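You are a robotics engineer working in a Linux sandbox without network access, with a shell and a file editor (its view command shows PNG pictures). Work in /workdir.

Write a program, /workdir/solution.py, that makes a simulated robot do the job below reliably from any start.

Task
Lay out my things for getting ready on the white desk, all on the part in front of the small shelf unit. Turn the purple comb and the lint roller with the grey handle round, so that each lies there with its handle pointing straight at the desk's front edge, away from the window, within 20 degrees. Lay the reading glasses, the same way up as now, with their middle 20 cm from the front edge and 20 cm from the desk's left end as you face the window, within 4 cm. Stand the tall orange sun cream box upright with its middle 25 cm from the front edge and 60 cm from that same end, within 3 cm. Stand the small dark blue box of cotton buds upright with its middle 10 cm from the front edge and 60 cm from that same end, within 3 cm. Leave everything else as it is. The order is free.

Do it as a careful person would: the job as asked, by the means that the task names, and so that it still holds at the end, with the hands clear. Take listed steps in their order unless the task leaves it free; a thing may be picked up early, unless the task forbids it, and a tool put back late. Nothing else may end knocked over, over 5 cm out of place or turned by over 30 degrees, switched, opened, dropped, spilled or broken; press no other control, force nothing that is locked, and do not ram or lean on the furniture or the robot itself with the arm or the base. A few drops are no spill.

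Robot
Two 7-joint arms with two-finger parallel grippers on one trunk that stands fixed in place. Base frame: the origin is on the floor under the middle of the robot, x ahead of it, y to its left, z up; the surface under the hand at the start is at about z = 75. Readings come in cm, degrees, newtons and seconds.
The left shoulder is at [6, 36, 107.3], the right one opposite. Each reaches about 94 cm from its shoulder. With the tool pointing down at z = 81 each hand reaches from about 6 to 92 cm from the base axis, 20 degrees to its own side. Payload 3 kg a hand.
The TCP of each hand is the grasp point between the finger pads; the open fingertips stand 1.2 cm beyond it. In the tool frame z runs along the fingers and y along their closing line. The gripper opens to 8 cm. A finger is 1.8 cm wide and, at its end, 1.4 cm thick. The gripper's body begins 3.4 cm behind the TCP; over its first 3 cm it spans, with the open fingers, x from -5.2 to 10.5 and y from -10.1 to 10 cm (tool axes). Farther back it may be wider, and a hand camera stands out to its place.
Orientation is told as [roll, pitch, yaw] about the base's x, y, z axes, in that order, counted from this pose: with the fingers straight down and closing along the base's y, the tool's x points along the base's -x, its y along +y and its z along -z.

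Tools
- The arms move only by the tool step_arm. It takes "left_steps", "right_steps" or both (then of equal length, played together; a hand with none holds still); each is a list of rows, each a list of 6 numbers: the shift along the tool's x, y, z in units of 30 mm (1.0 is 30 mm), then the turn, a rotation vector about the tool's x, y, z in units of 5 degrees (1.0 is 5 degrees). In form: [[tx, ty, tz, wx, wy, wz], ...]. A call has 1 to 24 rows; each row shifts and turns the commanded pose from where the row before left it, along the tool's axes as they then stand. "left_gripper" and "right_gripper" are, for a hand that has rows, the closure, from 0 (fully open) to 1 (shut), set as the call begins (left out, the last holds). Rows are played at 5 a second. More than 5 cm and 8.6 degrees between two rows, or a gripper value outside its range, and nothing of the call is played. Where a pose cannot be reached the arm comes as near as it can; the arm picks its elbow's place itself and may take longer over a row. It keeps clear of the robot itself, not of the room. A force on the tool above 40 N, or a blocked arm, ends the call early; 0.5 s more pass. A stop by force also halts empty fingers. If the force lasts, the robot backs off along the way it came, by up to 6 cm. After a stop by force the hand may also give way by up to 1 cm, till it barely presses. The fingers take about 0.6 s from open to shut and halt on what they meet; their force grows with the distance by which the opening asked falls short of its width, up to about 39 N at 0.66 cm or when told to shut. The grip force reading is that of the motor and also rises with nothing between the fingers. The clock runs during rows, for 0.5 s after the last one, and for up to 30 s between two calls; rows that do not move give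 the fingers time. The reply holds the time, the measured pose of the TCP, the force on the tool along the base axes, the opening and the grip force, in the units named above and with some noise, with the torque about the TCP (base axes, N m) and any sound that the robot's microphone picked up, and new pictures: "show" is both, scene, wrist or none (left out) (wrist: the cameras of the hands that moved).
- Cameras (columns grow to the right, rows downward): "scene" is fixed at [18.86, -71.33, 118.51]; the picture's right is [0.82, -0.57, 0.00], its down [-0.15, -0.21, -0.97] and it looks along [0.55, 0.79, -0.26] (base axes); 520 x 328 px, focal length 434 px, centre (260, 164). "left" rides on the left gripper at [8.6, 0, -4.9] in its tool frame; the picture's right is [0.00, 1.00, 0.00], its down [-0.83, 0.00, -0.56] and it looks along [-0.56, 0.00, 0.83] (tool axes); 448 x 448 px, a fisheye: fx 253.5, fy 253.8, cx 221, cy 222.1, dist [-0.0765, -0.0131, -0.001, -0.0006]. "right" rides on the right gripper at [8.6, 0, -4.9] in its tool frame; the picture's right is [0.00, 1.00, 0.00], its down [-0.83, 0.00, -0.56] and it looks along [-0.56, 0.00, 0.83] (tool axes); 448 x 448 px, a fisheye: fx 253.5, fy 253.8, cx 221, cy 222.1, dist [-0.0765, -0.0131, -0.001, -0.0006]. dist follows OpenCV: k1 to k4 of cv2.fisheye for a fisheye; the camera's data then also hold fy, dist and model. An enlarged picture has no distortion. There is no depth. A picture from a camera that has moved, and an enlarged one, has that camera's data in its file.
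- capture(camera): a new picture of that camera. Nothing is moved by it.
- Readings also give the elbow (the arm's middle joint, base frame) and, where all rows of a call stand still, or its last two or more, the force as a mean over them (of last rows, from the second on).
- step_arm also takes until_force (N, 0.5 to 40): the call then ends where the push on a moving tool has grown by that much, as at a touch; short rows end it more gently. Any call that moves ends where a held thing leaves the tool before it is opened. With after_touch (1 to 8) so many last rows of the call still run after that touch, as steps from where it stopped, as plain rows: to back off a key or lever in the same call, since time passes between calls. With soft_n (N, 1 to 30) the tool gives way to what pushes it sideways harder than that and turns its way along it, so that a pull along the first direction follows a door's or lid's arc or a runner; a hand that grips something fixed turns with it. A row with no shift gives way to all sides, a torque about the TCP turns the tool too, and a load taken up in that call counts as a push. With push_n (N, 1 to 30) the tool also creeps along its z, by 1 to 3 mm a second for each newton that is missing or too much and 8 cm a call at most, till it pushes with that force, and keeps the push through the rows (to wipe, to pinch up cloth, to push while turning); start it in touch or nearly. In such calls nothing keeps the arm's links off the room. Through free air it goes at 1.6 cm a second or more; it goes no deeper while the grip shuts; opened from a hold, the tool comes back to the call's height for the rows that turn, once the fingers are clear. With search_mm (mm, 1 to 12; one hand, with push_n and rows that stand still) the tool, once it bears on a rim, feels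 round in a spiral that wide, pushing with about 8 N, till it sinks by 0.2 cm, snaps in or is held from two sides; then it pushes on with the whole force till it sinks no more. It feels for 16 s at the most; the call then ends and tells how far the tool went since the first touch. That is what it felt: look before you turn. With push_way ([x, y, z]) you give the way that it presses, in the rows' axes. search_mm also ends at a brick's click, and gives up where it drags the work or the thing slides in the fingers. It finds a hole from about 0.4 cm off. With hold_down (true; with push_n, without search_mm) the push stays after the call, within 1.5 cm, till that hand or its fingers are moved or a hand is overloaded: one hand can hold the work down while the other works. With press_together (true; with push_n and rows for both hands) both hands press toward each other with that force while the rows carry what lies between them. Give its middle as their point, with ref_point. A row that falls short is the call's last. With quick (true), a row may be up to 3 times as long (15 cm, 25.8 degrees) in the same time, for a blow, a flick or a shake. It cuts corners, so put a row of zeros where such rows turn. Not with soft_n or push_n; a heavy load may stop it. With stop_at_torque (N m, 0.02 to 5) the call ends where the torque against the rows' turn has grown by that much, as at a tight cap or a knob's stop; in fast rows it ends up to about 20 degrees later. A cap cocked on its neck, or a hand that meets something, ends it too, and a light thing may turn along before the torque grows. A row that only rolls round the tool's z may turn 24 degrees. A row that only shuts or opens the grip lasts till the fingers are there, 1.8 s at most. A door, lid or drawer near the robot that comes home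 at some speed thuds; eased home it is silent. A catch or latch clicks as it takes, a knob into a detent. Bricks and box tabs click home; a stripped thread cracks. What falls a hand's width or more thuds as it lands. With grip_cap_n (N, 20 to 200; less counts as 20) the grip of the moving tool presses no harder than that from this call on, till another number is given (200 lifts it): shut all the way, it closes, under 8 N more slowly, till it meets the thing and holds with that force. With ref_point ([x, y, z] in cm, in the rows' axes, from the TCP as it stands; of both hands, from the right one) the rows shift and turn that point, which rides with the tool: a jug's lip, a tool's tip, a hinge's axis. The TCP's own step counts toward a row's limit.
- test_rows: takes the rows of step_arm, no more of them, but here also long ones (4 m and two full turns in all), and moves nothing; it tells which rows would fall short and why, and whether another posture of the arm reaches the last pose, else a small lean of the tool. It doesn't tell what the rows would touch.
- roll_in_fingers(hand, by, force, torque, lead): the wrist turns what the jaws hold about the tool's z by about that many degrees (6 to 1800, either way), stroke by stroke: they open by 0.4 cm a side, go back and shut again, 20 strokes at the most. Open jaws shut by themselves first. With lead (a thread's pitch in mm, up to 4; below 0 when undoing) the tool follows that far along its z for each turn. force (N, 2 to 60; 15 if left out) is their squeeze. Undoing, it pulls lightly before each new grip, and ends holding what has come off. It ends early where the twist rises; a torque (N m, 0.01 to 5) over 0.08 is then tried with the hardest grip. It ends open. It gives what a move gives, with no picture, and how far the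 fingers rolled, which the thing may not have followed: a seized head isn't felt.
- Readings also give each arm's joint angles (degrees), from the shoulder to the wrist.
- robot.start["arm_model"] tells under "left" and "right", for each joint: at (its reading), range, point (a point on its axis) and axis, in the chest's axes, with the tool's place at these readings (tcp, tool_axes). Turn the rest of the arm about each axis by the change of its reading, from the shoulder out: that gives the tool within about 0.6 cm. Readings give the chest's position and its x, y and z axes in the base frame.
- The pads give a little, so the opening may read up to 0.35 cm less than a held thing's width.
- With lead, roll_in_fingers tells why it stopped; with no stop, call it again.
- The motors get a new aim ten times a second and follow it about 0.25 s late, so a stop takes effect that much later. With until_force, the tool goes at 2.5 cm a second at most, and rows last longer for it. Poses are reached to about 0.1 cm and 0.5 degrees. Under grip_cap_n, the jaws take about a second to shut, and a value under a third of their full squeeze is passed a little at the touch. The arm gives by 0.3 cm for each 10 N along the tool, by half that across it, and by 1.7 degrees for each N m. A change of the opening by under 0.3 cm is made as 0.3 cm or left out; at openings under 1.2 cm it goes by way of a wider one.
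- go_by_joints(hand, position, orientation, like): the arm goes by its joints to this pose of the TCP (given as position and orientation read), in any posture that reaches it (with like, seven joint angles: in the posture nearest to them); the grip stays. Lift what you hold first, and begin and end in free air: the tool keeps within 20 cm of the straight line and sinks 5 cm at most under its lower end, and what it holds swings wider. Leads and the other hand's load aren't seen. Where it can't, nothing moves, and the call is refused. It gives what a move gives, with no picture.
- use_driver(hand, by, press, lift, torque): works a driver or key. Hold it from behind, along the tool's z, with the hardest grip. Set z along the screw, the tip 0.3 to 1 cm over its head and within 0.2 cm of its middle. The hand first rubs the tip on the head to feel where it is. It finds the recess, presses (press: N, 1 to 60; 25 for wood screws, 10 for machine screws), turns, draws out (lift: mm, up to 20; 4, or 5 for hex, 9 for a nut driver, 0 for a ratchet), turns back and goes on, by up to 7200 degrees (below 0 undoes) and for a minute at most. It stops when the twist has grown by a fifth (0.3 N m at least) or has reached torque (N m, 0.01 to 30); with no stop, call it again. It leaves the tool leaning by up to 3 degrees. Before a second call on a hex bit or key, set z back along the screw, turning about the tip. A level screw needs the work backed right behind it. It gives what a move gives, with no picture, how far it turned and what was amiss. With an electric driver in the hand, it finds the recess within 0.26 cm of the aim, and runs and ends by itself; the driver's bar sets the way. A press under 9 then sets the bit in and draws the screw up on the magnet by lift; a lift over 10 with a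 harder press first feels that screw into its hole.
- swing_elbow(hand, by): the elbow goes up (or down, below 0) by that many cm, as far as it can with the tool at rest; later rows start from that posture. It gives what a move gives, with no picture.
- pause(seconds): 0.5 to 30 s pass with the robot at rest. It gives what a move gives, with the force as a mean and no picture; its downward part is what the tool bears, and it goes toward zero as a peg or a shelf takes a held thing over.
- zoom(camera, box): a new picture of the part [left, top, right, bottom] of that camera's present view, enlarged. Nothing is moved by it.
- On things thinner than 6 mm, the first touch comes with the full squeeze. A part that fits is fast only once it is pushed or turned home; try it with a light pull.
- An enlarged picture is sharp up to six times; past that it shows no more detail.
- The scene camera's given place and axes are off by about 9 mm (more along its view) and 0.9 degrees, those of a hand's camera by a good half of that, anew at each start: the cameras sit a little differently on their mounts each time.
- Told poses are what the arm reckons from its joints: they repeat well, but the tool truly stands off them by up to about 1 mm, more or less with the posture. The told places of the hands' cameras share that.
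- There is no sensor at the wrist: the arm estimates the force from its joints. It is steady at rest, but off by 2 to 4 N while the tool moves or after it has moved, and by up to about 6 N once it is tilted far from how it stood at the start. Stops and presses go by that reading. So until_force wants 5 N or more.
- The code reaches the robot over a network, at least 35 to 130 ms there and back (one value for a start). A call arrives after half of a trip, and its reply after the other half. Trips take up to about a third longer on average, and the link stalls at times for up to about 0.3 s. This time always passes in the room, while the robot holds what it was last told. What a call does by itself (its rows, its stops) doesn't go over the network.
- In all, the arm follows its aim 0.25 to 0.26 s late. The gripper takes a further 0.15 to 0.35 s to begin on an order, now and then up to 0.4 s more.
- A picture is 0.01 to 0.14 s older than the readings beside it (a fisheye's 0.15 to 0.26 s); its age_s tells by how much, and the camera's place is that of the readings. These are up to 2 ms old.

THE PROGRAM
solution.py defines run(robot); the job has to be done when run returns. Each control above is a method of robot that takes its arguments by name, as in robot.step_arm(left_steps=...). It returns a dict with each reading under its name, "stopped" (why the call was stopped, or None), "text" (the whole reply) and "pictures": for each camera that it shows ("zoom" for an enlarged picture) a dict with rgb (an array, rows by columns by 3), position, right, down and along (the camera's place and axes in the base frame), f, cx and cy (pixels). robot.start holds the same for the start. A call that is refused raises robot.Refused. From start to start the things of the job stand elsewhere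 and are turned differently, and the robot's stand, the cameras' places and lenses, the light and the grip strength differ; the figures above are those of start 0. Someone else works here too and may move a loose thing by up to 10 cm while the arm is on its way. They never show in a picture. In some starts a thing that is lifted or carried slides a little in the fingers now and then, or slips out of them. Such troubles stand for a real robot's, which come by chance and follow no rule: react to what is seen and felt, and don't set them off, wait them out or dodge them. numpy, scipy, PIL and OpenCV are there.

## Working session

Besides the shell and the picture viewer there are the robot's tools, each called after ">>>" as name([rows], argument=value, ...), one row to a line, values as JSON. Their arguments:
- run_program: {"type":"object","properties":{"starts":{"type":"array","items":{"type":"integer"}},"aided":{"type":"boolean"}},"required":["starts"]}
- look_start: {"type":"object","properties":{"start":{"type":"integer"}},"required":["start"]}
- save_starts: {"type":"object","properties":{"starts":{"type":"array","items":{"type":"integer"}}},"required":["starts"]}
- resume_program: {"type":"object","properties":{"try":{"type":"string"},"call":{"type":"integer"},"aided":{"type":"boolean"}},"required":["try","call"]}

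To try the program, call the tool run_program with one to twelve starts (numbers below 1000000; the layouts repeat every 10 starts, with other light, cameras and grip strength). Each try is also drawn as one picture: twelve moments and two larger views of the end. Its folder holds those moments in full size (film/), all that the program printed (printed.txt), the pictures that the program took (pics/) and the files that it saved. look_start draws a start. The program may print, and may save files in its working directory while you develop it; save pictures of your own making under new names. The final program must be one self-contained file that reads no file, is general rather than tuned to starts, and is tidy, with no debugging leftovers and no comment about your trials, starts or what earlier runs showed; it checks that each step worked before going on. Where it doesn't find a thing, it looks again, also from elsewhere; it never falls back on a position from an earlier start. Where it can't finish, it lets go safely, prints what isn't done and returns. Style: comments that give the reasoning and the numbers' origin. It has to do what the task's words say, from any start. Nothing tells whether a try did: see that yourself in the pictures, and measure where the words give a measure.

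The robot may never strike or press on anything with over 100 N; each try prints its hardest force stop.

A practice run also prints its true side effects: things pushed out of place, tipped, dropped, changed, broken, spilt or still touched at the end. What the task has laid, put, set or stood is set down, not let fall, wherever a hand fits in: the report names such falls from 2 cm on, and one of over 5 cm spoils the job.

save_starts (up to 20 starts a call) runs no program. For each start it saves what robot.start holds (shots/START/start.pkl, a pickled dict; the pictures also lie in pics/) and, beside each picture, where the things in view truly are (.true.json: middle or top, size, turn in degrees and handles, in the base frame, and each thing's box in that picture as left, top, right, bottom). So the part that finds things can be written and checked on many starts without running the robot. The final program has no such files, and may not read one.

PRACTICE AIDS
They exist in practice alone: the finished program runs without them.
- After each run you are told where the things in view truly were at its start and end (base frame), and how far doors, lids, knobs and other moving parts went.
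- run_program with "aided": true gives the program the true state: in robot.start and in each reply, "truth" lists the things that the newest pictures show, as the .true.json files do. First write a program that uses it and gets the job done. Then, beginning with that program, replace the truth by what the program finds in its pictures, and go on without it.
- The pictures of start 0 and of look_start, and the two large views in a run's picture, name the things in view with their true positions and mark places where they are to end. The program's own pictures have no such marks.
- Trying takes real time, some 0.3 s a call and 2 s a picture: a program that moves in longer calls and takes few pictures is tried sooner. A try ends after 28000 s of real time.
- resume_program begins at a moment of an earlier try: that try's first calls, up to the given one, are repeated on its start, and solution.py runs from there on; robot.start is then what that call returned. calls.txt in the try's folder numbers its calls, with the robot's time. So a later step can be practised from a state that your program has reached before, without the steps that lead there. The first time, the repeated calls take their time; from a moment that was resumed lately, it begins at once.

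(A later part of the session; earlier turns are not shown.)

```bash
cd /workdir; ls; wc -l src/*.py dev/*.py; cat build.sh; cat /tmp/ed.py
```

```text
__pycache__
build.sh
dev
pics
runs
shots
solution.py
src
start0
view
   127 src/10_geometry.py
   239 src/20_arm.py
   174 src/30_room.py
   107 src/40_view.py
   160 src/50_vision.py
   128 src/55_shapes.py
   494 src/60_things.py
   246 src/70_plan.py
   140 src/75_eyes.py
   246 src/80_job.py
    75 dev/base.py
    34 dev/bench.py
    38 dev/core.py
    35 dev/drop.py
   106 dev/hooks.py
    16 dev/lg.py
    13 dev/mosaic.py
    53 dev/plans.py
    17 dev/sel.py
    24 dev/show.py
    31 dev/window.py
  2503 total
#!/bin/bash
# build.sh final | dev [verbosity] [extra file]
cd /workdir
cat src/[0-9]*.py > solution.py
if [ "$1" != final ]; then
  echo "VERBOSE = ${2:-1}" >> solution.py
  cat dev/hooks.py >> solution.py
  [ -n "$3" ] && cat "$3" >> solution.py
fi
python3 -m py_compile solution.py && wc -l solution.py
def sub(f, a, b, n=1):
    f='/workdir/src/'+f if not f.startswith(('/','src','dev')) else f
    s=open(f).read(); assert s.count(a)>=1, (f,a)
    if n==1: assert s.count(a)==1,(f,a,s.count(a))
    open(f,'w').write(s.replace(a,b))
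def cut(f, a, b, new):
    f='/workdir/src/'+f if not f.startswith(('/','src','dev')) else f
    s=open(f).read(); i=s.index(a); j=s.index(b,i) if b else len(s)
    open(f,'w').write(s[:i]+new+s[j:])
```

```bash
cd /workdir; cat src/10_geometry.py src/20_arm.py
```

```text
import copy
import itertools
import warnings
from contextlib import suppress
from dataclasses import dataclass

import cv2
import numpy as np
from scipy import ndimage
from scipy.spatial.transform import Rotation

# ----------------------------------------------------------------------------
# Geometry.  Lengths are cm, angles degrees (joints: radians); a pose is a 4 x 4
# matrix in the base frame.
# ----------------------------------------------------------------------------

X, Y, Z = np.eye(3)
TOOL_DOWN = np.diag([-1.0, 1.0, -1.0])  # the tool's axes at orientation [0, 0, 0]


class Setback(Exception):
    """A step did not work out; the caller looks again and tries anew."""


class NoWay(Setback):
    """A step cannot be made as things stand; nothing has been touched."""


def unit(vector):
    vector = np.asarray(vector, float)
    return vector / (np.linalg.norm(vector, axis=-1, keepdims=True) + 1e-12)


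def wrap(angle):
    return (angle + 180.0) % 360.0 - 180.0


def turn(axis, angle):
    return Rotation.from_rotvec(np.asarray(axis, float) * angle, degrees=True).as_matrix()


def pose(position=(0, 0, 0), axes=np.eye(3)):
    matrix = np.eye(4)
    matrix[:3, :3], matrix[:3, 3] = axes, position
    return matrix


def inverse(matrix):
    return pose(-matrix[:3, :3].T @ matrix[:3, 3], matrix[:3, :3].T)


def place(matrix, points):
    """Points of a frame, told in the frame that it stands in."""
    return np.asarray(points, float) @ matrix[:3, :3].T + matrix[:3, 3]


def shifted(matrix, shift):
    return pose(matrix[:3, 3] + shift, matrix[:3, :3])


def heading(vector):
    return np.degrees(np.arctan2(vector[1], vector[0]))


def apart(first, second):
    """The distance and the angle between two poses."""
    angle = Rotation.from_matrix(first[:3, :3].T @ second[:3, :3]).magnitude()
    return np.linalg.norm(first[:3, 3] - second[:3, 3]), np.degrees(angle)


def farness(first, second, length, angle):
    """How far two poses are apart, in multiples of a length or of an angle, whichever is more."""
    return np.max(np.divide(apart(first, second), (length, angle)))


def part_way(first, second, part):
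    """The pose at this part of the straight way from the first to the second."""
    axis = Rotation.from_matrix(first[:3, :3].T @ second[:3, :3]).as_rotvec(degrees=True)
    return pose(first[:3, 3] + part * (second[:3, 3] - first[:3, 3]), first[:3, :3] @ turn(axis, part))


def between(first, second, length, angle):
    """Poses on the straight way to `second`, at most `length` and `angle` apart."""
    count = max(1, int(np.ceil(farness(first, second, length, angle) - 1e-6)))
    return [part_way(first, second, part) for part in np.arange(1, count + 1) / count]


def tool_axes(azimuth, tilt, camera_on_top):
    """Fingers raised by `tilt` from straight down toward `azimuth`, closing level."""
    return turn(Z, azimuth) @ turn(Y, -tilt) @ TOOL_DOWN @ turn(Z, 180 * camera_on_top)


def grid(xs, ys, zs):
    return np.array(list(itertools.product(xs, ys, zs)), float)


def corners(size):
    return grid((-0.5, 0.5), (-0.5, 0.5), (-0.5, 0.5)) * size


def clearance(balls, blocks):
    """The smallest gap between balls (..., n, 4: middle and radius) and blocks (pose, size)."""
    gap = np.full(balls.shape[:-2], 99.0)
    for where, size in blocks:
        outside = np.abs((balls[..., :3] - where[:3, 3]) @ where[:3, :3]) - np.asarray(size) / 2
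        distance = np.linalg.norm(np.maximum(outside, 0), axis=-1) + np.minimum(outside.max(-1), 0)
        gap = np.minimum(gap, (distance - balls[..., 3]).min(-1))
    return gap


def ball_gaps(first, second):
    """The smallest gap between two sets of balls, for stacks (n, balls, 4) of them."""
    distance = np.linalg.norm(first[:, :, None, :3] - second[:, None, :, :3], axis=-1)
    return (distance - first[:, :, None, 3] - second[:, None, :, 3]).min((1, 2))


def balls_at(points, radius):
    points = np.atleast_2d(np.asarray(points, float))
    return np.column_stack([points, np.full(len(points), radius)])


def place_balls(matrix, balls):
    """Balls of a frame (or of a stack of frames), told in the base frame."""
    middles = balls[:, :3] @ np.swapaxes(matrix[..., :3, :3], -1, -2) + matrix[..., None, :3, 3]
    return np.concatenate([middles, np.broadcast_to(balls[:, 3:], middles.shape[:-1] + (1,))], -1)


# ----------------------------------------------------------------------------
# The arms: kinematics, a rough shape for keeping clear of things, and moves.
# ----------------------------------------------------------------------------

FULL_OPENING = 8.0
FINGERTIP = 1.2      # the fingertips stand this far beyond the TCP
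FINGER_WIDTH = 1.8
CAMERA_MOUNT = pose((8.6, 0, -4.9), np.column_stack([Y, unit((-0.827, 0, -0.562)), unit((-0.562, 0, 0.827))]))
ELBOW_RANGE = np.radians((28, 160))  # from the arm at its longest to the hand close to the shoulder

# The hand in the tool frame.  The spans are the data sheet's; the thickness of
# the body (4.4 cm) and its add-ons were measured in pictures of the hand.
HAND = np.vstack([
    balls_at(grid((-2.2, 2.2), np.linspace(-10.1, 10.1, 11), (-3.4,)), 0.0),  # edges of the body's face
    balls_at(grid((0,), np.linspace(-8, 8, 5), (-5.7,)), 2.3),
    balls_at(grid((0,), np.linspace(-7.5, 7.5, 5), (-9.0,)), 3.0),
    balls_at(grid((-5.2,), (-1.7, 1.7), (-5.0, -9.0)), 0.0),                  # box opposite the camera
    balls_at((9.2, 0, -5.9), 1.8), balls_at((5.0, 0, -8.0), 1.2),             # camera and its stalk
    balls_at(grid((0,), (0,), (-13, -18, -23)), 4.8),                         # last link
    balls_at(grid((-5.0,), (-5.0, 5.0), (-13.0,)), 2.5),                      # its button housing
])


def hand_balls(opening):
    """The hand with its fingers, which thicken from 1.4 cm at the tip toward the body."""
    side = opening / 2
    edges = (-FINGER_WIDTH / 2, FINGER_WIDTH / 2)
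    tips = grid(edges, (-side - 1.4, -side, side, side + 1.4), (FINGERTIP,))
    roots = grid((0,), (-side - 1.4, side + 1.4), (-0.6, -2.4))
    return np.vstack([HAND, balls_at(tips, 0.0), balls_at(roots, 1.0)])


class Arm:
    """One arm.  `link` is the robot together with its latest readings."""

    def __init__(self, link, side):
        self.link, self.side = link, side
        start = link.robot.start
        model = start["arm_model"][side]
        chest = pose(start["chest position"], np.array(start["chest axes"]).T)
        self.zero = np.radians(model["at"])
        self.low, self.high = np.radians(model["range"]).T
        self.low[3], self.high[3] = ELBOW_RANGE
        self.pivots = place(chest, model["point"])
        self.axes = unit(np.array(model["axis"]) @ chest[:3, :3].T)
        self.cross = np.array([np.cross(np.eye(3), axis) for axis in self.axes])
        tool = chest @ pose(model["tcp"], np.array(model["tool_axes"]).T)
        self.tool_at_zero = pose(tool[:3, 3], Rotation.from_matrix(tool[:3, :3]).as_matrix())
        self.shoulder = self.pivots[1]
        self.load = np.zeros((0, 4))   # balls round a held thing, in the tool frame
        self.held = None               # the tool in that thing's frame
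        self.held_width = 0.0
        self.camera_shift = None       # from the camera's told place to its true one, once measured
        # Folded back on its own side, the hand above all that stands on the desk.
        home = pose(self.shoulder + (32, 8 * np.sign(self.shoulder[1]), 16), TOOL_DOWN)
        self.home = self.solve(home, np.radians([-10, -45, 0, 135, 0, 90, -10]), rounds=30)[0][0]

    # Readings

    def reading(self, name):
        return self.link.readings[f"{self.side}_{name}"]

    @property
    def tool(self):
        axes = Rotation.from_euler("xyz", self.reading("orientation"), degrees=True).as_matrix()
        return pose(self.reading("position"), axes @ TOOL_DOWN)

    @property
    def joints(self):
        return np.radians(self.reading("joint angles"))

    @property
    def opening(self):
        return self.reading("grip_width")

    def at_home(self):
        return apart(self.tool, self.forward(self.home)[0][0])[0] < 2

    def still_holds(self):
        return self.opening > 0.6 * self.held_width

    # Kinematics, on stacks of postures

    def forward(self, joints):
        """Tool poses, and each joint's pivot and axis."""
        change = np.atleast_2d(joints) - self.zero
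        count = len(change)
        spin, shift = np.tile(np.eye(3), (count, 1, 1)), np.zeros((count, 3))
        pivots, axes = np.empty((count, 7, 3)), np.empty((count, 7, 3))
        for i, cross in enumerate(self.cross):
            pivots[:, i], axes[:, i] = spin @ self.pivots[i] + shift, spin @ self.axes[i]
            angle = change[:, i, None, None]
            spin = spin @ (np.eye(3) + np.sin(angle) * cross + (1 - np.cos(angle)) * (cross @ cross))
            shift = pivots[:, i] - spin @ self.pivots[i]
        moved = np.tile(np.eye(4), (count, 1, 1))
        moved[:, :3, :3], moved[:, :3, 3] = spin, shift
        return moved @ self.tool_at_zero, pivots, axes

    def solve(self, target, joints, rounds=8, relax=0):
        """Postures near `joints` that reach the target, and which of them do.

        In the first `relax` rounds the spare freedom moves joints off their limits.
        """
        joints = np.array(np.atleast_2d(joints), float)
        for step in range(rounds + 1):
            tools, pivots, axes = self.forward(joints)
            twist = Rotation.from_matrix(target[:3, :3] @ np.swapaxes(tools[:, :3, :3], 1, 2)).as_rotvec()
            error = np.hstack([target[:3, 3] - tools[:, :3, 3], 30 * twist])  # a radian counts as 30 cm
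            size = np.linalg.norm(error, axis=1)
            if step == rounds or (step >= relax and size.max() < 0.01):
                return joints, size < 0.05
            rates = np.concatenate([np.cross(axes, tools[:, None, :3, 3] - pivots), 30 * axes], 2)
            jacobian = np.swapaxes(rates, 1, 2)
            solver = rates @ np.linalg.inv(jacobian @ rates + (0.1 + size)[:, None, None] * np.eye(6))
            ease = np.zeros_like(joints)
            if step < relax:
                ease = 0.15 * (np.exp((self.low - joints) / 0.4) - np.exp((joints - self.high) / 0.4))
            change = ease + (solver @ (error[..., None] - jacobian @ ease[..., None]))[..., 0]
            change *= np.minimum(1, 0.35 / (np.abs(change).max(1, keepdims=True) + 1e-9))
            joints = np.clip(joints + change, self.low, self.high)

    def within_reach(self, target):
        # 20.7 cm from the TCP back to the wrist; 81 cm for upper arm, forearm and the wrist's offset.
        return bool(np.linalg.norm(place(target, (0, 0, -20.7)) - self.shoulder) < 81)

    def postures(self, target, count=40):
        """Distinct postures that reach the target, with the upper arm leaning forward or upright."""
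        if not self.within_reach(target):
            return np.zeros((0, 7))
        rng = np.random.default_rng(1)
        seeds = rng.uniform(np.radians([-50, -40, -90, 50, -140, 10, -190]),
                            np.radians([70, 70, 90, 140, 140, 130, 100]), (count, 7))
        joints, reached = self.solve(target, np.vstack([self.joints, seeds]), rounds=40, relax=22)
        kept = []
        for posture in joints[reached & (np.abs(joints[:, 0]) < np.radians(100))]:
            if all(np.abs(posture - other).max() > 0.25 for other in kept):
                kept.append(posture)
        return np.array(kept).reshape(-1, 7)

    def follow(self, joints, targets, relax=0):
        """Carry each posture along the targets: (postures, targets, 7), and which ones get through."""
        way, through = [], np.ones(len(joints), bool)
        for target in targets:
            moved, reached = self.solve(target, joints, rounds=relax + 7, relax=relax)
            through &= reached & (np.abs(moved - joints).max(1) < 0.6)
            joints = moved
            way.append(joints)
        return np.stack(way, 1), through

    def spare(self, joints):
        """Degrees left to the nearest joint limit."""
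        return np.degrees(np.minimum(joints - self.low, self.high - joints).min(-1))

    def shape(self, joints):
        """Balls round the upper arm, round the forearm and round the hand with its load."""
        tools, pivots, axes = self.forward(joints)
        shoulder, elbow, wrist = pivots[:, 1], pivots[:, 3], pivots[:, 4]

        def chain(points, radius):
            return np.concatenate([np.stack(points, 1), np.full((len(tools), len(points), 1), radius)], 2)

        upper = chain([shoulder + part * (elbow - shoulder) for part in (0.35, 0.7, 1.0)], 8.5)
        fore = chain([elbow + part * (wrist - elbow) for part in (0.3, 0.55, 0.8)]
                     + [wrist + 4 * axes[:, 5], wrist - 4 * axes[:, 5]], 6.5)
        return upper, fore, place_balls(tools, np.vstack([hand_balls(self.opening), self.load]))

    # Moves

    def play(self, rows, **options):
        reply = None
        for first in range(0, len(rows), 24):
            reply = self.link.call("step_arm", **{f"{self.side}_steps": rows[first:first + 24]}, **options)
            if reply["stopped"]:
                break
        return reply["stopped"]

    def line(self, target, step=2.0, **options):
        """Go straight to a pose by `step` cm a row; gives the reason for a stop, or None."""
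        way = [self.tool] + between(self.tool, target, step, 6.0)
        rows = []
        for before, after in zip(way, way[1:]):
            change = inverse(before) @ after
            twist = Rotation.from_matrix(change[:3, :3]).as_rotvec(degrees=True)
            rows.append([*(change[:3, 3] / 3).tolist(), *(twist / 5).tolist()])  # units of 3 cm and 5 degrees
        return self.play(rows, **options)

    def reach(self, target, step=2.0, **options):
        """Like line, for moves that have to arrive."""
        stopped = self.line(target, step, **options)
        distance, angle = apart(self.tool, target)
        if stopped or distance > 0.6 or angle > 2.5:
            raise Setback(f"the {self.side} hand fell short by {distance:.1f} cm ({stopped or 'no stop'})")

    def fingers(self, opening, force=200):
        closure = float(np.clip(1 - opening / FULL_OPENING, 0, 1))
        self.play([[0.0] * 6], **{f"{self.side}_gripper": closure}, grip_cap_n=force)

    def let_go(self, opening):
        self.fingers(opening)
        self.load, self.held = np.zeros((0, 4)), None

    def hop(self, joints, splits=2):
        """Go to a posture by the joints; a hop that the robot refuses is made in halves."""
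        target = self.forward(joints)[0][0]
        with warnings.catch_warnings():
            warnings.simplefilter("ignore")  # level fingers make the three angles ambiguous, not wrong
            angles = Rotation.from_matrix(target[:3, :3] @ TOOL_DOWN).as_euler("xyz", degrees=True)
        try:
            reply = self.link.call("go_by_joints", hand=self.side, position=target[:3, 3].tolist(),
                                   orientation=angles.tolist(), like=np.degrees(joints).tolist())
        except NoWay:
            if splits:
                self.hop((self.joints + joints) / 2, splits - 1)
                self.hop(joints, splits - 1)
            elif np.abs(joints - self.joints).max() < np.radians(25):  # so short that a straight line is the same
                self.reach(target, until_force=14)
            else:
                raise
            return
        if reply["stopped"]:
            raise Setback(f"the {self.side} arm was stopped: {reply['stopped']}")


class Link:
    """The robot, with the readings of its latest reply."""

    def __init__(self, robot):
        self.robot, self.readings = robot, robot.start

    def call(self, name, **arguments):
        try:
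            reply = getattr(self.robot, name)(**arguments)
        except self.robot.Refused as refusal:
            raise NoWay(f"{name} was refused: {refusal}") from refusal
        if "left_position" in reply:
            self.readings = reply
        return reply
```

```bash
cd /workdir; cat src/30_room.py src/40_view.py
```

```text
# ----------------------------------------------------------------------------
# The desk and the room round it.  Desk measures: u from the front edge toward
# the window, v from the left end toward the right.
# ----------------------------------------------------------------------------

DESK_Z = 75.0
DESK_WIDTH = 78.5   # of the front edge, up to the side table; the shelf unit is as wide
SIDE_TABLE = 27.0   # how far the side table juts out beyond that edge
SHELF_FRONT = 31.0  # the shelf unit and what stands on it begin here

# The furniture as blocks (u, v and z spans), triangulated from pictures and rounded outward.
DESK_TOP = [((0, 52), (0, 220), (0, DESK_Z)), ((-SIDE_TABLE, 0), (DESK_WIDTH, 220), (0, DESK_Z))]
SHELF_UNIT = [
    ((SHELF_FRONT + 2, 52), (0, DESK_WIDTH + 1), (DESK_Z, 90)),  # lower level
    ((SHELF_FRONT, 52), (0, DESK_WIDTH + 1), (89, 95)),          # board and tray
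    ((SHELF_FRONT - 0.5, 52), (24, 36), (89, 102.5)),            # chest of drawers
    ((34, 52), (0, 23), (95, 105)), ((34, 52), (55, DESK_WIDTH + 1), (95, 105)),  # walls of the bays
    ((35, 52), (36, 55), (95, 100.5)), ((41, 52), (23, 55), (95, 106.5)),         # small things, back row
    ((34, 46), (0, 13), (105, 110)), ((42, 52), (34, 42), (106, 109.5)),          # pens, lotion bottle
]
SURROUNDINGS = [
    ((50, 90), (-60, 220), (0, 250)),      # window
    ((20, 90), (-120, -20), (0, 250)), ((34, 90), (-20, -1), (0, 250)),  # wall left of the desk
    ((15, 52), (95, 220), (DESK_Z, 115)),  # things on the side table
]


class Desk:
    """The desk's front left corner and the direction of the window, in the base frame."""

    def __init__(self, corner, azimuth):
        self.azimuth = azimuth
        self.frame = pose((corner[0], corner[1], 0), turn(Z, azimuth))
        self.inward, self.rightward = self.frame[:3, 0], -self.frame[:3, 1]

    def at(self, u, v, z=DESK_Z):
        return place(self.frame, np.stack(np.broadcast_arrays(u, np.negative(v), z), -1))

    def measures(self, points):
        """(u, v, z) of base frame points."""
        return place(inverse(self.frame), points) * (1, -1, 1)

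    def blocks(self, spans):
        return [(pose(self.at(*np.mean(span, 1)), self.frame[:3, :3]), np.ptp(span, axis=1)) for span in spans]


# The robot's own stand and the columns under its shoulders (base frame).
OWN_STAND = [(pose((0, 0, 37)), (36, 110, 76)), (pose((6, 36, 95)), (20, 20, 42)), (pose((6, -36, 95)), (20, 20, 42))]


class Mover:
    """Moves the arms through free air, clear of the furniture, the things and each other.

    Except for a handover, only one arm is out at a time and the other waits at home.
    """

    SAFE_GAP = 2.5

    def __init__(self, arms):
        self.arms, self.desk, self.things = arms, None, []

    def other(self, arm):
        return next(each for each in self.arms if each is not arm)

    def neighbours(self, but):
        return [block for thing in self.things if thing is not but for block in thing.blocks()]

    def obstacles(self, but=None):
        if self.desk is None:  # nothing is known yet: keep above the height of any furniture
            return [(pose((120, 0, 55)), (190, 400, 110))]
        return self.desk.blocks(DESK_TOP + SURROUNDINGS + SHELF_UNIT) + self.neighbours(but)

    def gaps(self, arm, joints, but=None, hand=True, alone=False):
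        """The arm's smallest gap to anything, for each posture; if `alone`, with the other arm at home."""
        upper, fore, tool = arm.shape(joints)
        outer = np.concatenate([fore, tool], 1)
        partner = self.other(arm)
        theirs = np.concatenate(partner.shape(partner.home if alone else partner.joints), 1)
        theirs = theirs[:, theirs[0, :, 3] > 1.5] + (0, 0, 0, 3)  # the large balls, grown to cover the rest
        return np.min([clearance(np.concatenate([upper, outer if hand else fore], 1), self.obstacles(but)),
                       clearance(outer, OWN_STAND), ball_gaps(tool, upper),
                       ball_gaps(np.concatenate([upper, outer], 1), theirs)], 0)

    def shortened(self, arm, way, but):
        """As few of a way's postures as keep the hand within 1.5 cm of it, and no nearer to anything."""
        way, kept, first = np.array([arm.joints, *way]), [], 0
        points = arm.forward(way)[0][:, :3, 3]
        need = min(1.5, self.gaps(arm, way, but, alone=True).min()) - 0.3
        for last in range(2, len(way) + 1):
            if last < len(way):
                short = np.linspace(way[first], way[last], 3 * (last - first) + 1)
                passed = arm.forward(short)[0][:, :3, 3]
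                off = np.linalg.norm(points[first:last, None] - passed, axis=-1).min(1).max()
                if (off < 1.5 and np.abs(way[last] - way[first]).max() < np.radians(70)
                        and self.gaps(arm, short, but, alone=True).min() > need):
                    continue
            first = last - 1
            kept.append(way[first])
        return kept

    def route(self, arm, goal):
        """A free way in joint space: straight, or by way of one or two postures tried at random."""
        start = arm.joints
        need = min(self.SAFE_GAP, self.gaps(arm, np.array([start, goal])).min() - 0.3)

        def free(first, second):
            count = 2 + int(np.abs(second - first).max() / 0.05)
            way = np.linspace(first, second, count)
            return all(self.gaps(arm, part).min() >= need for part in (way[2::5], way) if len(part))

        if free(start, goal):
            return [goal]
        rng = np.random.default_rng(2)
        from_start, to_goal = [], []
        for spread in (0.2, 0.35, 0.5, 0.7, 0.9):
            vias = start + rng.uniform(0, 1, (60, 1)) * (goal - start) + rng.normal(0, spread, (60, 7))
            vias = vias[arm.spare(vias) > 8]
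            vias = vias[self.gaps(arm, vias) > need + 2]
            for via in sorted(vias, key=lambda via: np.linalg.norm(via - start) + np.linalg.norm(via - goal))[:20]:
                first, second = free(start, via), free(via, goal)
                if first and second:
                    return [via, goal]
                from_start += [via] * first
                to_goal += [via] * second
            for first, second in itertools.product(from_start[-5:], to_goal[-5:]):
                if free(first, second):
                    return [first, second, goal]
        return None

    def travel(self, arm, goal):
        """Take the arm to a posture."""
        self.make_room_for(arm)
        way = self.route(arm, goal)
        if way is None:
            raise NoWay(f"no free way for the {arm.side} arm")
        self.go_along(arm, way)

    @staticmethod
    def go_along(arm, way):
        for posture in way:
            # In hops of up to 70 degrees the robot's own way stays on the one that was checked.
            count = int(np.ceil(np.abs(posture - arm.joints).max() / np.radians(70) - 0.02))
            for part in np.linspace(arm.joints, posture, count + 1)[1:]:
                arm.hop(part)

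    def park(self, arm):
        """Take the arm home; gives whether there was a free way."""
        way = [] if arm.at_home() else self.route(arm, arm.home)
        self.go_along(arm, way or [])
        return way is not None

    def make_room_for(self, arm):
        """Send the other arm home unless it holds something; if this one bars its way, this one goes first."""
        partner = self.other(arm)
        if not len(partner.load) and not self.park(partner) and not len(arm.load) and self.park(arm):
            self.park(partner)

    def take_up(self, options):
        """Bring a hand to the first of the (arm, tool pose) options that it reaches freely."""
        for arm, target in options:
            if clearance(place_balls(target, hand_balls(arm.opening)), self.obstacles()) < self.SAFE_GAP:
                continue
            joints = arm.postures(target, 16)
            if len(joints):
                joints = joints[(arm.spare(joints) > 6) & (self.gaps(arm, joints, alone=True) > 2)]
            if len(joints):
                try:
                    self.travel(arm, min(joints, key=lambda posture: np.linalg.norm(posture - arm.joints)))
                    return arm
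                except NoWay:
                    pass
        return None


# ----------------------------------------------------------------------------
# Pictures.
# ----------------------------------------------------------------------------

class View:
    """A picture with its camera.  Pixel coordinates are whole at pixel middles."""

    def __init__(self, picture, arm=None):
        self.rgb = np.ascontiguousarray(picture["rgb"])
        axes = np.column_stack([picture["right"], picture["down"], picture["along"]])
        self.frame = pose(picture["position"], Rotation.from_matrix(axes).as_matrix())
        self.focal = np.array([picture["f"], picture.get("fy", picture["f"])])
        self.centre = np.array([picture["cx"], picture["cy"]]) - 0.5
        self.lens = np.asarray(picture["dist"]) if picture.get("model") == "fisheye" else None
        self.free = np.ones(self.rgb.shape[:2], np.uint8)  # where the own hand hides nothing
        self.cues = {}
        if arm is not None:
            self.tool, self.opening = arm.tool, arm.opening
            if arm.camera_shift is not None:
                self.frame = shifted(self.frame, self.tool[:3, :3] @ arm.camera_shift)
            self.mask_hand(0.15 if arm.camera_shift is not None else 0.9)

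    @property
    def origin(self):
        return self.frame[:3, 3]

    def project(self, points):
        """Pixels of base frame points; far outside the picture for those behind the camera."""
        local = (np.asarray(points, float) - self.origin) @ self.frame[:3, :3]
        across, depth = local[..., :2], local[..., 2:]
        if self.lens is None:
            flat = np.where(depth > 0.1, across / np.maximum(depth, 0.1), 30.0)
        else:
            radius = np.linalg.norm(across, axis=-1, keepdims=True) + 1e-9
            angle = np.arctan2(radius, depth)
            bent = angle * (1 + sum(k * angle ** (2 * i + 2) for i, k in enumerate(self.lens)))
            flat = np.where(angle < 1.2, across * bent / radius, 30.0)
        return flat * self.focal + self.centre

    def rays(self, pixels):
        """Directions in the base frame through pixels."""
        flat = (np.asarray(pixels, float) - self.centre) / self.focal
        if self.lens is not None:
            bent = np.linalg.norm(flat, axis=-1, keepdims=True) + 1e-9
            angle = bent
            for _ in range(8):
                angle = np.minimum(bent / (1 + sum(k * angle ** (2 * i + 2) for i, k in enumerate(self.lens))), 1.4)
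            flat = flat * np.tan(angle) / bent
        return unit(np.concatenate([flat, np.ones_like(flat[..., :1])], -1)) @ self.frame[:3, :3].T

    def mask_hand(self, slack):
        """Strike out the hand's body, its fingers and the fisheye's black corners."""
        rows, columns = self.free.shape
        rays = self.rays(np.stack(np.meshgrid(np.arange(columns), np.arange(rows)), -1))
        in_tool = rays @ self.tool[:3, :3]
        self.free[np.arctan2(-in_tool[..., 0], in_tool[..., 2]) > np.radians(73)] = 0  # the body begins at 77
        if self.lens is not None:
            self.free[rays @ self.frame[:3, 2] < np.cos(np.radians(56))] = 0
        for side in (-1, 1):
            inner = self.opening / 2 - slack
            across = (-FINGER_WIDTH / 2 - slack, FINGER_WIDTH / 2 + slack)
            # The pad with its shell, then the link that slants outward from it: (y, y, z) at both ends.
            for ends in (((0, 1.5, FINGERTIP + slack), (0, 1.6, -0.4 - slack)), ((0.8, 1.6, -0.4), (0.5, 3.5, -3.4))):
                part = np.vstack([grid(across, side * (inner + np.array([near, far + 2 * slack])), (z,))
                                  for near, far, z in ends])
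                outline = self.project(place(self.tool, part)).round().astype(np.int32)
                cv2.fillConvexPoly(self.free, cv2.convexHull(outline), 0)

    def cue(self, name):
        """An image of one property; shares of colour and logarithms do not change with the light."""
        if name not in self.cues:
            red, green, blue = cv2.split(cv2.GaussianBlur(self.rgb.astype(np.float32), (0, 0), 0.8))
            whole = red + green + blue + 30  # the 30 keeps down the grain of dark parts
            self.cues[name] = {
                "lightness": lambda: np.log(whole),
                "purple": lambda: (np.minimum(red, blue) - green) / whole,
                "blue": lambda: np.minimum(blue - np.maximum(red, green), 2 * (green - red) + 0.2 * whole) / whole,
                "orange": lambda: np.minimum(green - blue, 2 * (red - green) + 0.15 * whole) / whole,
            }[name]()
        return self.cues[name]

    def sees(self, points):
        return lookup(self.free, self.project(points), cv2.INTER_NEAREST) > 0

    def sample(self, image, points):
        return lookup(image, self.project(points))


def lookup(image, pixels, method=cv2.INTER_LINEAR):
    """An image's values at pixels (..., 2); zero outside."""
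    flat = pixels.reshape(-1, 2).astype(np.float32)
    padded = np.zeros((-(-len(flat) // 1024) * 1024, 2), np.float32)  # remap wants a picture-like map
    padded[:len(flat)] = flat
    values = cv2.remap(image, padded.reshape(-1, 1024, 2), None, method)
    return values.reshape((-1,) + image.shape[2:])[:len(flat)].reshape(pixels.shape[:-1] + image.shape[2:])


def tool_looking(camera, target, roll):
    """The tool pose with its camera at a place, looking at a target.

    The fingers lie to the side of the picture that faces `roll`, a direction.
    """
    along = unit(np.asarray(target) - camera)
    right = unit(np.cross(roll, along))
    return pose(camera, np.column_stack([right, np.cross(along, right), along])) @ inverse(CAMERA_MOUNT)
```

```bash
cd /workdir; cat src/50_vision.py src/55_shapes.py
```

```text
# ----------------------------------------------------------------------------
# Fitting shapes to pictures.  A shape is judged by what its edges separate, not
# by absolute colours, so that light, shadows and colour cast matter little.
# Functions here take stacks of poses (n, 4, 4) and judge them all at once.
# ----------------------------------------------------------------------------

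def edges_along(line, step):
    """Points about `step` apart on a polyline, and its direction at each."""
    line = np.asarray(line, float)
    points, tangents = [], []
    for first, second in zip(line, line[1:]):
        count = max(1, round(np.linalg.norm(second - first) / step))
        points += [first + (i + 0.5) / count * (second - first) for i in range(count)]
        tangents += [unit(second - first)] * count
    return np.array([points, tangents])


def eye_in(view, poses):
    """The camera's place in each pose's frame: (n, 1, 3)."""
    return (view.origin - poses[:, None, :3, 3]) @ poses[:, :3, :3]


def probe(view, cue, poses, edges, gap, parts=(1, -1)):
    """A cue's values beside edge points, at these parts of `gap` to the left, and what is in sight."""
    spin = np.swapaxes(poses[:, :3, :3], 1, 2)
    points = edges[0] @ spin + poses[:, None, :3, 3]
    sight = view.origin - points
    pixel = np.linalg.norm(sight, axis=-1, keepdims=True) / view.focal[0]
    aside = unit(np.cross(sight, edges[1] @ spin)) * np.maximum(gap, 1.2 * pixel)
    left, right = view.project(points + aside), view.project(points - aside)
    seen = lookup(view.free, left, cv2.INTER_NEAREST) & lookup(view.free, right, cv2.INTER_NEAREST)
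    return *(lookup(view.cue(cue), right + (1 + part) / 2 * (left - right)) for part in parts), seen


def evidence(values, seen, weights=1.0):
    """Per pose: the weighted sum of the values in sight, the weight in sight, and the whole weight."""
    weights = np.broadcast_to(weights, seen.shape)
    return np.array([(values * seen * weights).sum(1), (seen * weights).sum(1), weights.sum(1)])


def rating(pieces, doubt=0.0):
    """The mean of the evidence in sight, from 0 to 1.

    What is hidden counts against it by the part `doubt`, and fully beyond 40 % of the whole.
    """
    total, seen, whole = sum(pieces)
    seen = np.maximum(seen, 0.6 * whole + 1e-6)
    return total / (seen + doubt * (whole - seen))


def nudged(start, changes, axes=np.eye(3)):
    """Poses shifted along and turned about the axes through their own middle, by changes (n, 6)."""
    poses = np.tile(start, (len(changes), 1, 1))
    poses[:, :3, 3] += changes[:, :3] @ axes.T
    poses[:, :3, :3] = Rotation.from_rotvec(changes[:, 3:] @ axes.T, degrees=True).as_matrix() @ start[:3, :3]
    return poses


def refine(rate, start, spread, gaps, axes=np.eye(3), rounds=4):
    """The best pose near `start` and its rating, by drawing ever closer round the best draws.

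    `spread` is how far it may be off along and about the axes; `gaps` go from coarse to fine.
    """
    rng = np.random.default_rng(3)
    spread = np.asarray(spread, float)
    middle, scatter = np.zeros(6), np.diag(spread ** 2)
    for gap in np.repeat(gaps, rounds):
        draws = rng.multivariate_normal(middle, scatter, 130, method="eigh")
        best = draws[np.argsort(-rate(nudged(start, draws, axes), gap))[:13]]
        scatter = 0.7 * (best - middle).T @ (best - middle) / len(best) + 0.3 * scatter
        middle = best.mean(0)
    found = nudged(start, middle[None], axes)
    return rate(found, gaps[-1])[0], found[0]


def best_seeds(rate, seeds, gap, count, distance=2.0, angle=20.0):
    """The best few of many poses, no two of them alike."""
    ratings = np.concatenate([rate(seeds[i:i + 2000], gap) for i in range(0, len(seeds), 2000)])
    kept = []
    for seed in seeds[np.argsort(-ratings)[:400]]:
        if all(farness(seed, other, distance, angle) > 1 for other in kept):
            kept.append(seed)
            if len(kept) == count:
                break
    return kept


def spread_over(places, axes, swings):
    """Poses at all the places, with the axes turned about the vertical by all the swings."""
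    poses = np.tile(np.eye(4), (len(places), len(swings), 1, 1))
    poses[..., :3, 3] = np.asarray(places)[:, None]
    poses[..., :3, :3] = [turn(Z, swing) @ axes for swing in swings]
    return poses.reshape(-1, 4, 4)


def camera_shift(view):
    """How far the camera truly sits from its told place (tool axes), and how sure that is.

    The fingers are where the readings say, so any offset in the picture is the
    camera's.  The lines are those on a finger's face toward the camera, measured
    in enlarged pictures: y from the pad's surface outward, and z.
    """
    lines = [([(0.95, 1.1), (0.95, -0.3)], True),                    # white shell against the dark pad
             ([(1.45, -0.25), (1.45, 1.1)], False), ([(1.4, 1.2), (0.1, 1.2)], False),  # outline of the tip
             ([(0.05, -0.35), (0.8, -0.35)], False), ([(0, -0.3), (0, 0.35)], False),   # back and face of the pad
             ([(0.9, -0.45), (1.7, -1.8)], False), ([(2.45, -1.7), (1.65, -0.45)], False)]  # the slanting link
    edges, signs = [], []
    for side, (line, signed) in itertools.product((1, -1), lines):
        edges.append(edges_along([(FINGER_WIDTH / 2, side * (view.opening / 2 + y), z) for y, z in line], 0.25))
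        signs += [side * signed] * edges[-1].shape[1]
    edges, signs = np.concatenate(edges, 1), np.array(signs)

    def rate(poses, gap):
        left, right, _ = probe(view, "lightness", poses, edges, gap)
        step = np.where(signs, signs * (left - right), np.abs(left - right))
        return np.average(np.tanh(step / 0.25), axis=1, weights=1 + 2 * np.abs(signs))

    # The mount is off by some 0.5 cm across the view and twice that along it.
    sight = view.frame[:3, :3]
    shifts = grid(np.arange(-1.5, 1.6, 0.2), np.arange(-1.5, 1.6, 0.2), np.arange(-2.7, 2.8, 0.3))
    seeds = nudged(view.tool, np.hstack([shifts, 0 * shifts]), sight)
    rated, seen = max((refine(rate, seed, (0.1, 0.1, 0.25, 0, 0, 0), (0.14, 0.08, 0.05), sight)
                       for seed in best_seeds(rate, seeds, 0.16, 4, 0.5)), key=lambda fit: fit[0])
    return rated, (view.tool[:3, 3] - seen[:3, 3]) @ view.tool[:3, :3]


EDGE_SHOWING = (0.4, -0.2, 0)  # the white of the top goes on a little round its edges


def find_desk(views):
    """The desk from its outline, white against the floor, and the ratings of that outline's four parts.

    They are the left end, the front edge and the side table's two edges; it takes them all
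    to tell the desk's corner from the side table's.  In the desk's frame x is u and y is -v.
    """
    lines = [[(24, 0, 0), (2, 0, 0)], [(0, -2, 0), (0, 2 - DESK_WIDTH, 0)],
             [(-2, -DESK_WIDTH, 0), (2 - SIDE_TABLE, -DESK_WIDTH, 0)],
             [(-SIDE_TABLE, -DESK_WIDTH - 3, 0), (-SIDE_TABLE, -DESK_WIDTH - 30, 0)]]
    middle = pose((0, -DESK_WIDTH / 2, 0))  # turning about the front edge's middle decouples turn and shift
    parts = [edges_along(place(inverse(middle), line), step) for line, step in zip(lines, (2, 4, 2.5, 5))]

    def rating_of(edges, poses, gap):
        """The mean over a part's points; one that no view shows counts as nothing."""
        left, right, seen = np.swapaxes([probe(view, "lightness", poses, edges, gap) for view in views], 0, 1)
        return ((np.tanh((left - right) / 0.3) * seen).sum(0) / np.maximum(1, seen.sum(0))).mean(1)

    def ratings(poses, gap):
        return np.array([rating_of(edges, poses, gap) for edges in parts])

    def rate(poses, gap):
        return np.average(ratings(poses, gap), 0, weights=(2, 4, 2, 1))

    places = grid(np.arange(20, 80, 2.5), np.arange(-70, 70, 2.5), (DESK_Z,))  # anywhere within reach
    seeds = best_seeds(rate, spread_over(places, np.eye(3), np.arange(-75, 76, 5)), 2.0, 6, 6, 12)
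    found = max((refine(rate, seed, (1.5, 1.5, 0, 0, 0, 2.5), (1.5, 0.7, 0.3)) for seed in seeds),
                key=lambda fit: fit[0])[1]
    corner = found @ inverse(middle) @ pose(EDGE_SHOWING)
    return Desk(corner[:3, 3], heading(corner[:3, 0])), ratings(found[None], 0.6)[:, 0]


# ----------------------------------------------------------------------------
# What the things look like, each in its own frame; the measures were taken from
# enlarged pictures.  Every function gives the evidence for a stack of poses.
# ----------------------------------------------------------------------------

COARSE = 0.8  # the gap for choosing among seeds, which lie 1.3 cm and 10 degrees apart

# Anticlockwise: teeth, neck, handle and back.
COMB_OUTLINE = edges_along([(x, y, 0) for x, y in (
    (-7.0, -1.1), (0.35, -1.1), (0.35, 0.3), (1.8, -0.08), (6.8, -0.08), (6.8, 1.17), (-7.0, 1.2), (-7.0, -1.1))], 0.7)


def comb_evidence(view, poses, gap):
    """Purple inside the outline and not outside."""
    left, right, seen = probe(view, "purple", poses, COMB_OUTLINE, min(gap, 0.7))
    face = np.sign(eye_in(view, poses)[..., 2])  # seen from beneath, the outline runs clockwise
    across = 1 + np.abs(COMB_OUTLINE[1, :, 1])   # the few edges across it fix its place lengthwise
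    return evidence(np.tanh(face * (left - right) / 0.05), seen, across)


ROLL_RADIUS, ROLL_ENDS = 2.55, (-10.95, -0.95)
ROLLER_HANDLE = np.array([(0.3, 1.15), (2.0, 1.15), (6.5, 1.45), (8.0, 1.45), (10.0, 1.3)]).T  # x and radius
ROLLER_TIP = 11.0


def roller_evidence(view, poses, gap):
    """The outline of a body of revolution that is plain along its length.

    On the whole the roll is lighter and the handle darker than the desk, which
    guides the coarse search.  In the hand's shadow an edge may be of either sign,
    so the fine fit takes any step, less the soft slope that goes on beyond the gap.
    """
    toward = unit(eye_in(view, poses) * (0, 1, 1))
    beside = np.cross(toward, X)

    def probes(along, radius, angles, crosswise, parts):
        angles = np.radians(np.broadcast_to(angles, np.shape(along)))[:, None]
        outward = np.cos(angles) * toward + np.sin(angles) * beside
        points = along[:, None] * X + np.reshape(radius, (-1, 1)) * outward
        tangents = np.cross(X, outward) if crosswise else X + 0 * outward
        return probe(view, "lightness", poses, (points, tangents), gap, parts)

    def edge(sign, *where):
        left, right, far_left, far_right, seen = probes(*where, (1, -1, 2, -2))
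        step = left - right
        if gap > COARSE - 0.1:
            step = np.tanh(np.sign(sign) * step / 0.12)
            return evidence(np.maximum(step, -0.4 * step), seen, abs(sign))
        if gap < 0.4:
            step = 1.6 * (2 * step - (far_left - far_right))
        steady = ndimage.uniform_filter1d(np.tanh(step / 0.12), 4)  # grain has no steady sign
        return evidence(np.abs(steady), seen, abs(sign))

    def grain(along, radius):
        shade, seen = probes(along, radius, 0, False, (0,))
        return evidence(np.abs(np.diff(shade, 2)), seen[:, 2:] & seen[:, 1:-1] & seen[:, :-2])

    roll, handle = np.linspace(-10.0, -1.9, 7), np.linspace(0.3, 9.8, 9)
    of_roll, of_handle = 0, edge(2, np.array([ROLLER_TIP]), 0.0, 0, True)
    for side, end in zip((1, -1), ROLL_ENDS):
        of_roll += edge(side, np.full(7, end), ROLL_RADIUS, np.linspace(-65, 65, 7), True)
        of_roll += edge(-side, roll, ROLL_RADIUS, 90 * side, False)
        of_handle += edge(side, handle, np.interp(handle, *ROLLER_HANDLE), 90 * side, False)
    rough, count, _ = grain(roll, ROLL_RADIUS) + grain(handle[2:-1], 1.3)  # the handle has a hole at its end
    total = of_roll + of_handle
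    total[0] /= 1 + (rough / (count + 1e-6) / 0.2) ** 2
    total[0] *= np.minimum(1, 0.5 + of_handle[1] / of_handle[2])  # the roll alone does not tell which way it points
    return total


def glasses_wires():
    """Middle lines of rims, bridge and folded temples; the lenses face -y."""
    rim = [(0.7, 0.4), (1.1, 1.05), (2.0, 1.32), (4.4, 1.32), (5.3, 1.05), (5.7, 0.4)]
    rim += [(x, -z) for x, z in rim[::-1]] + rim[:1]
    half = [[(x, 0.08 * x - 0.97, z) for x, z in rim], [(0, -0.95, 0.93), (0.8, -0.9, 0.6)],
            [(5.6, -0.5, 0.87), (6.3, 0.1, 0.88), (-3.0, 0.68, 0.35), (-5.45, 0.92, -1.3)]]
    return np.concatenate([edges_along(np.multiply(line, (side, 1, 1)), 0.8) for side in (1, -1) for line in half], 1)


GLASSES_WIRES = glasses_wires()
WIRE_RADIUS = 0.18


def glasses_evidence(view, poses, gap):
    """A dark wire with something lighter on both sides; a coarse gap lets the wire be a little off."""
    across = np.linspace(-0.5, 0.5, 1 + 2 * int(gap / 0.3) + 2)[1:-1] * 2 * gap / (gap + WIRE_RADIUS)
    left, right, *middle, seen = probe(view, "lightness", poses, GLASSES_WIRES, gap + WIRE_RADIUS, (1, -1, *across))
    wire = np.min(middle, 0)
    return evidence((np.tanh((left - wire) / 0.25) + np.tanh((right - wire) / 0.25)) / 2, seen)


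def box_edges(size):
    """Edge points, their directions, and the normals of the faces to their left and right."""
    size = size - 0.1  # the edges are rounded
    rows = []
    for first, second, one, two in itertools.product(range(3), range(3), (1, -1), (1, -1)):
        if first < second:
            left, right = one * np.eye(3)[first], two * np.eye(3)[second]
            along = np.cross(left, right)
            count = int(np.abs(along) @ size / 1.5) + 3
            rows += [(((left + right) / 2 + along * ((i + 0.5) / count - 0.5)) * size, along, left, right)
                     for i in range(count)]
    return np.swapaxes(rows, 0, 1)


def box_evidence(view, poses, gap, edges, colour, lowest):
    """The box's colour inside its outline and not outside; what is under `lowest` is taken as hidden.

    Glare bleaches single faces, so a change of shade will do for an edge as long
    as the box as a whole has the colour.
    """
    sight = eye_in(view, poses) - edges[0]
    above = poses[:, 2, :3] @ edges[0].T + poses[:, 2, 3:] > lowest
    left_shows, right_shows = ((sight * normals).sum(-1) > 0 for normals in edges[2:])
    inside = 1.0 * left_shows - right_shows
    left, right, seen = probe(view, colour, poses, edges, gap)
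    seen = seen & above
    tint = np.where(inside, inside * (left - right), np.abs(left - right))
    coloured = sum(evidence(np.clip(side / 0.06, 0, 1), seen, shows)
                   for side, shows in ((left, left_shows), (right, right_shows)))
    left, right, _ = probe(view, "lightness", poses, edges, gap)
    edge = np.tanh(tint / 0.06 + np.abs(left - right) / np.where(inside, 0.5, 0.15))
    share = np.minimum(1, 1.5 * coloured[0] / (coloured[1] + 1e-6))
    weights = np.abs(inside) + 0.6 * (left_shows & right_shows)
    # Being hidden in the tray is to be expected, and counts only a little against a fit.
    return evidence(edge * share[:, None], seen, weights * np.where(above, 1, 0.3))
```

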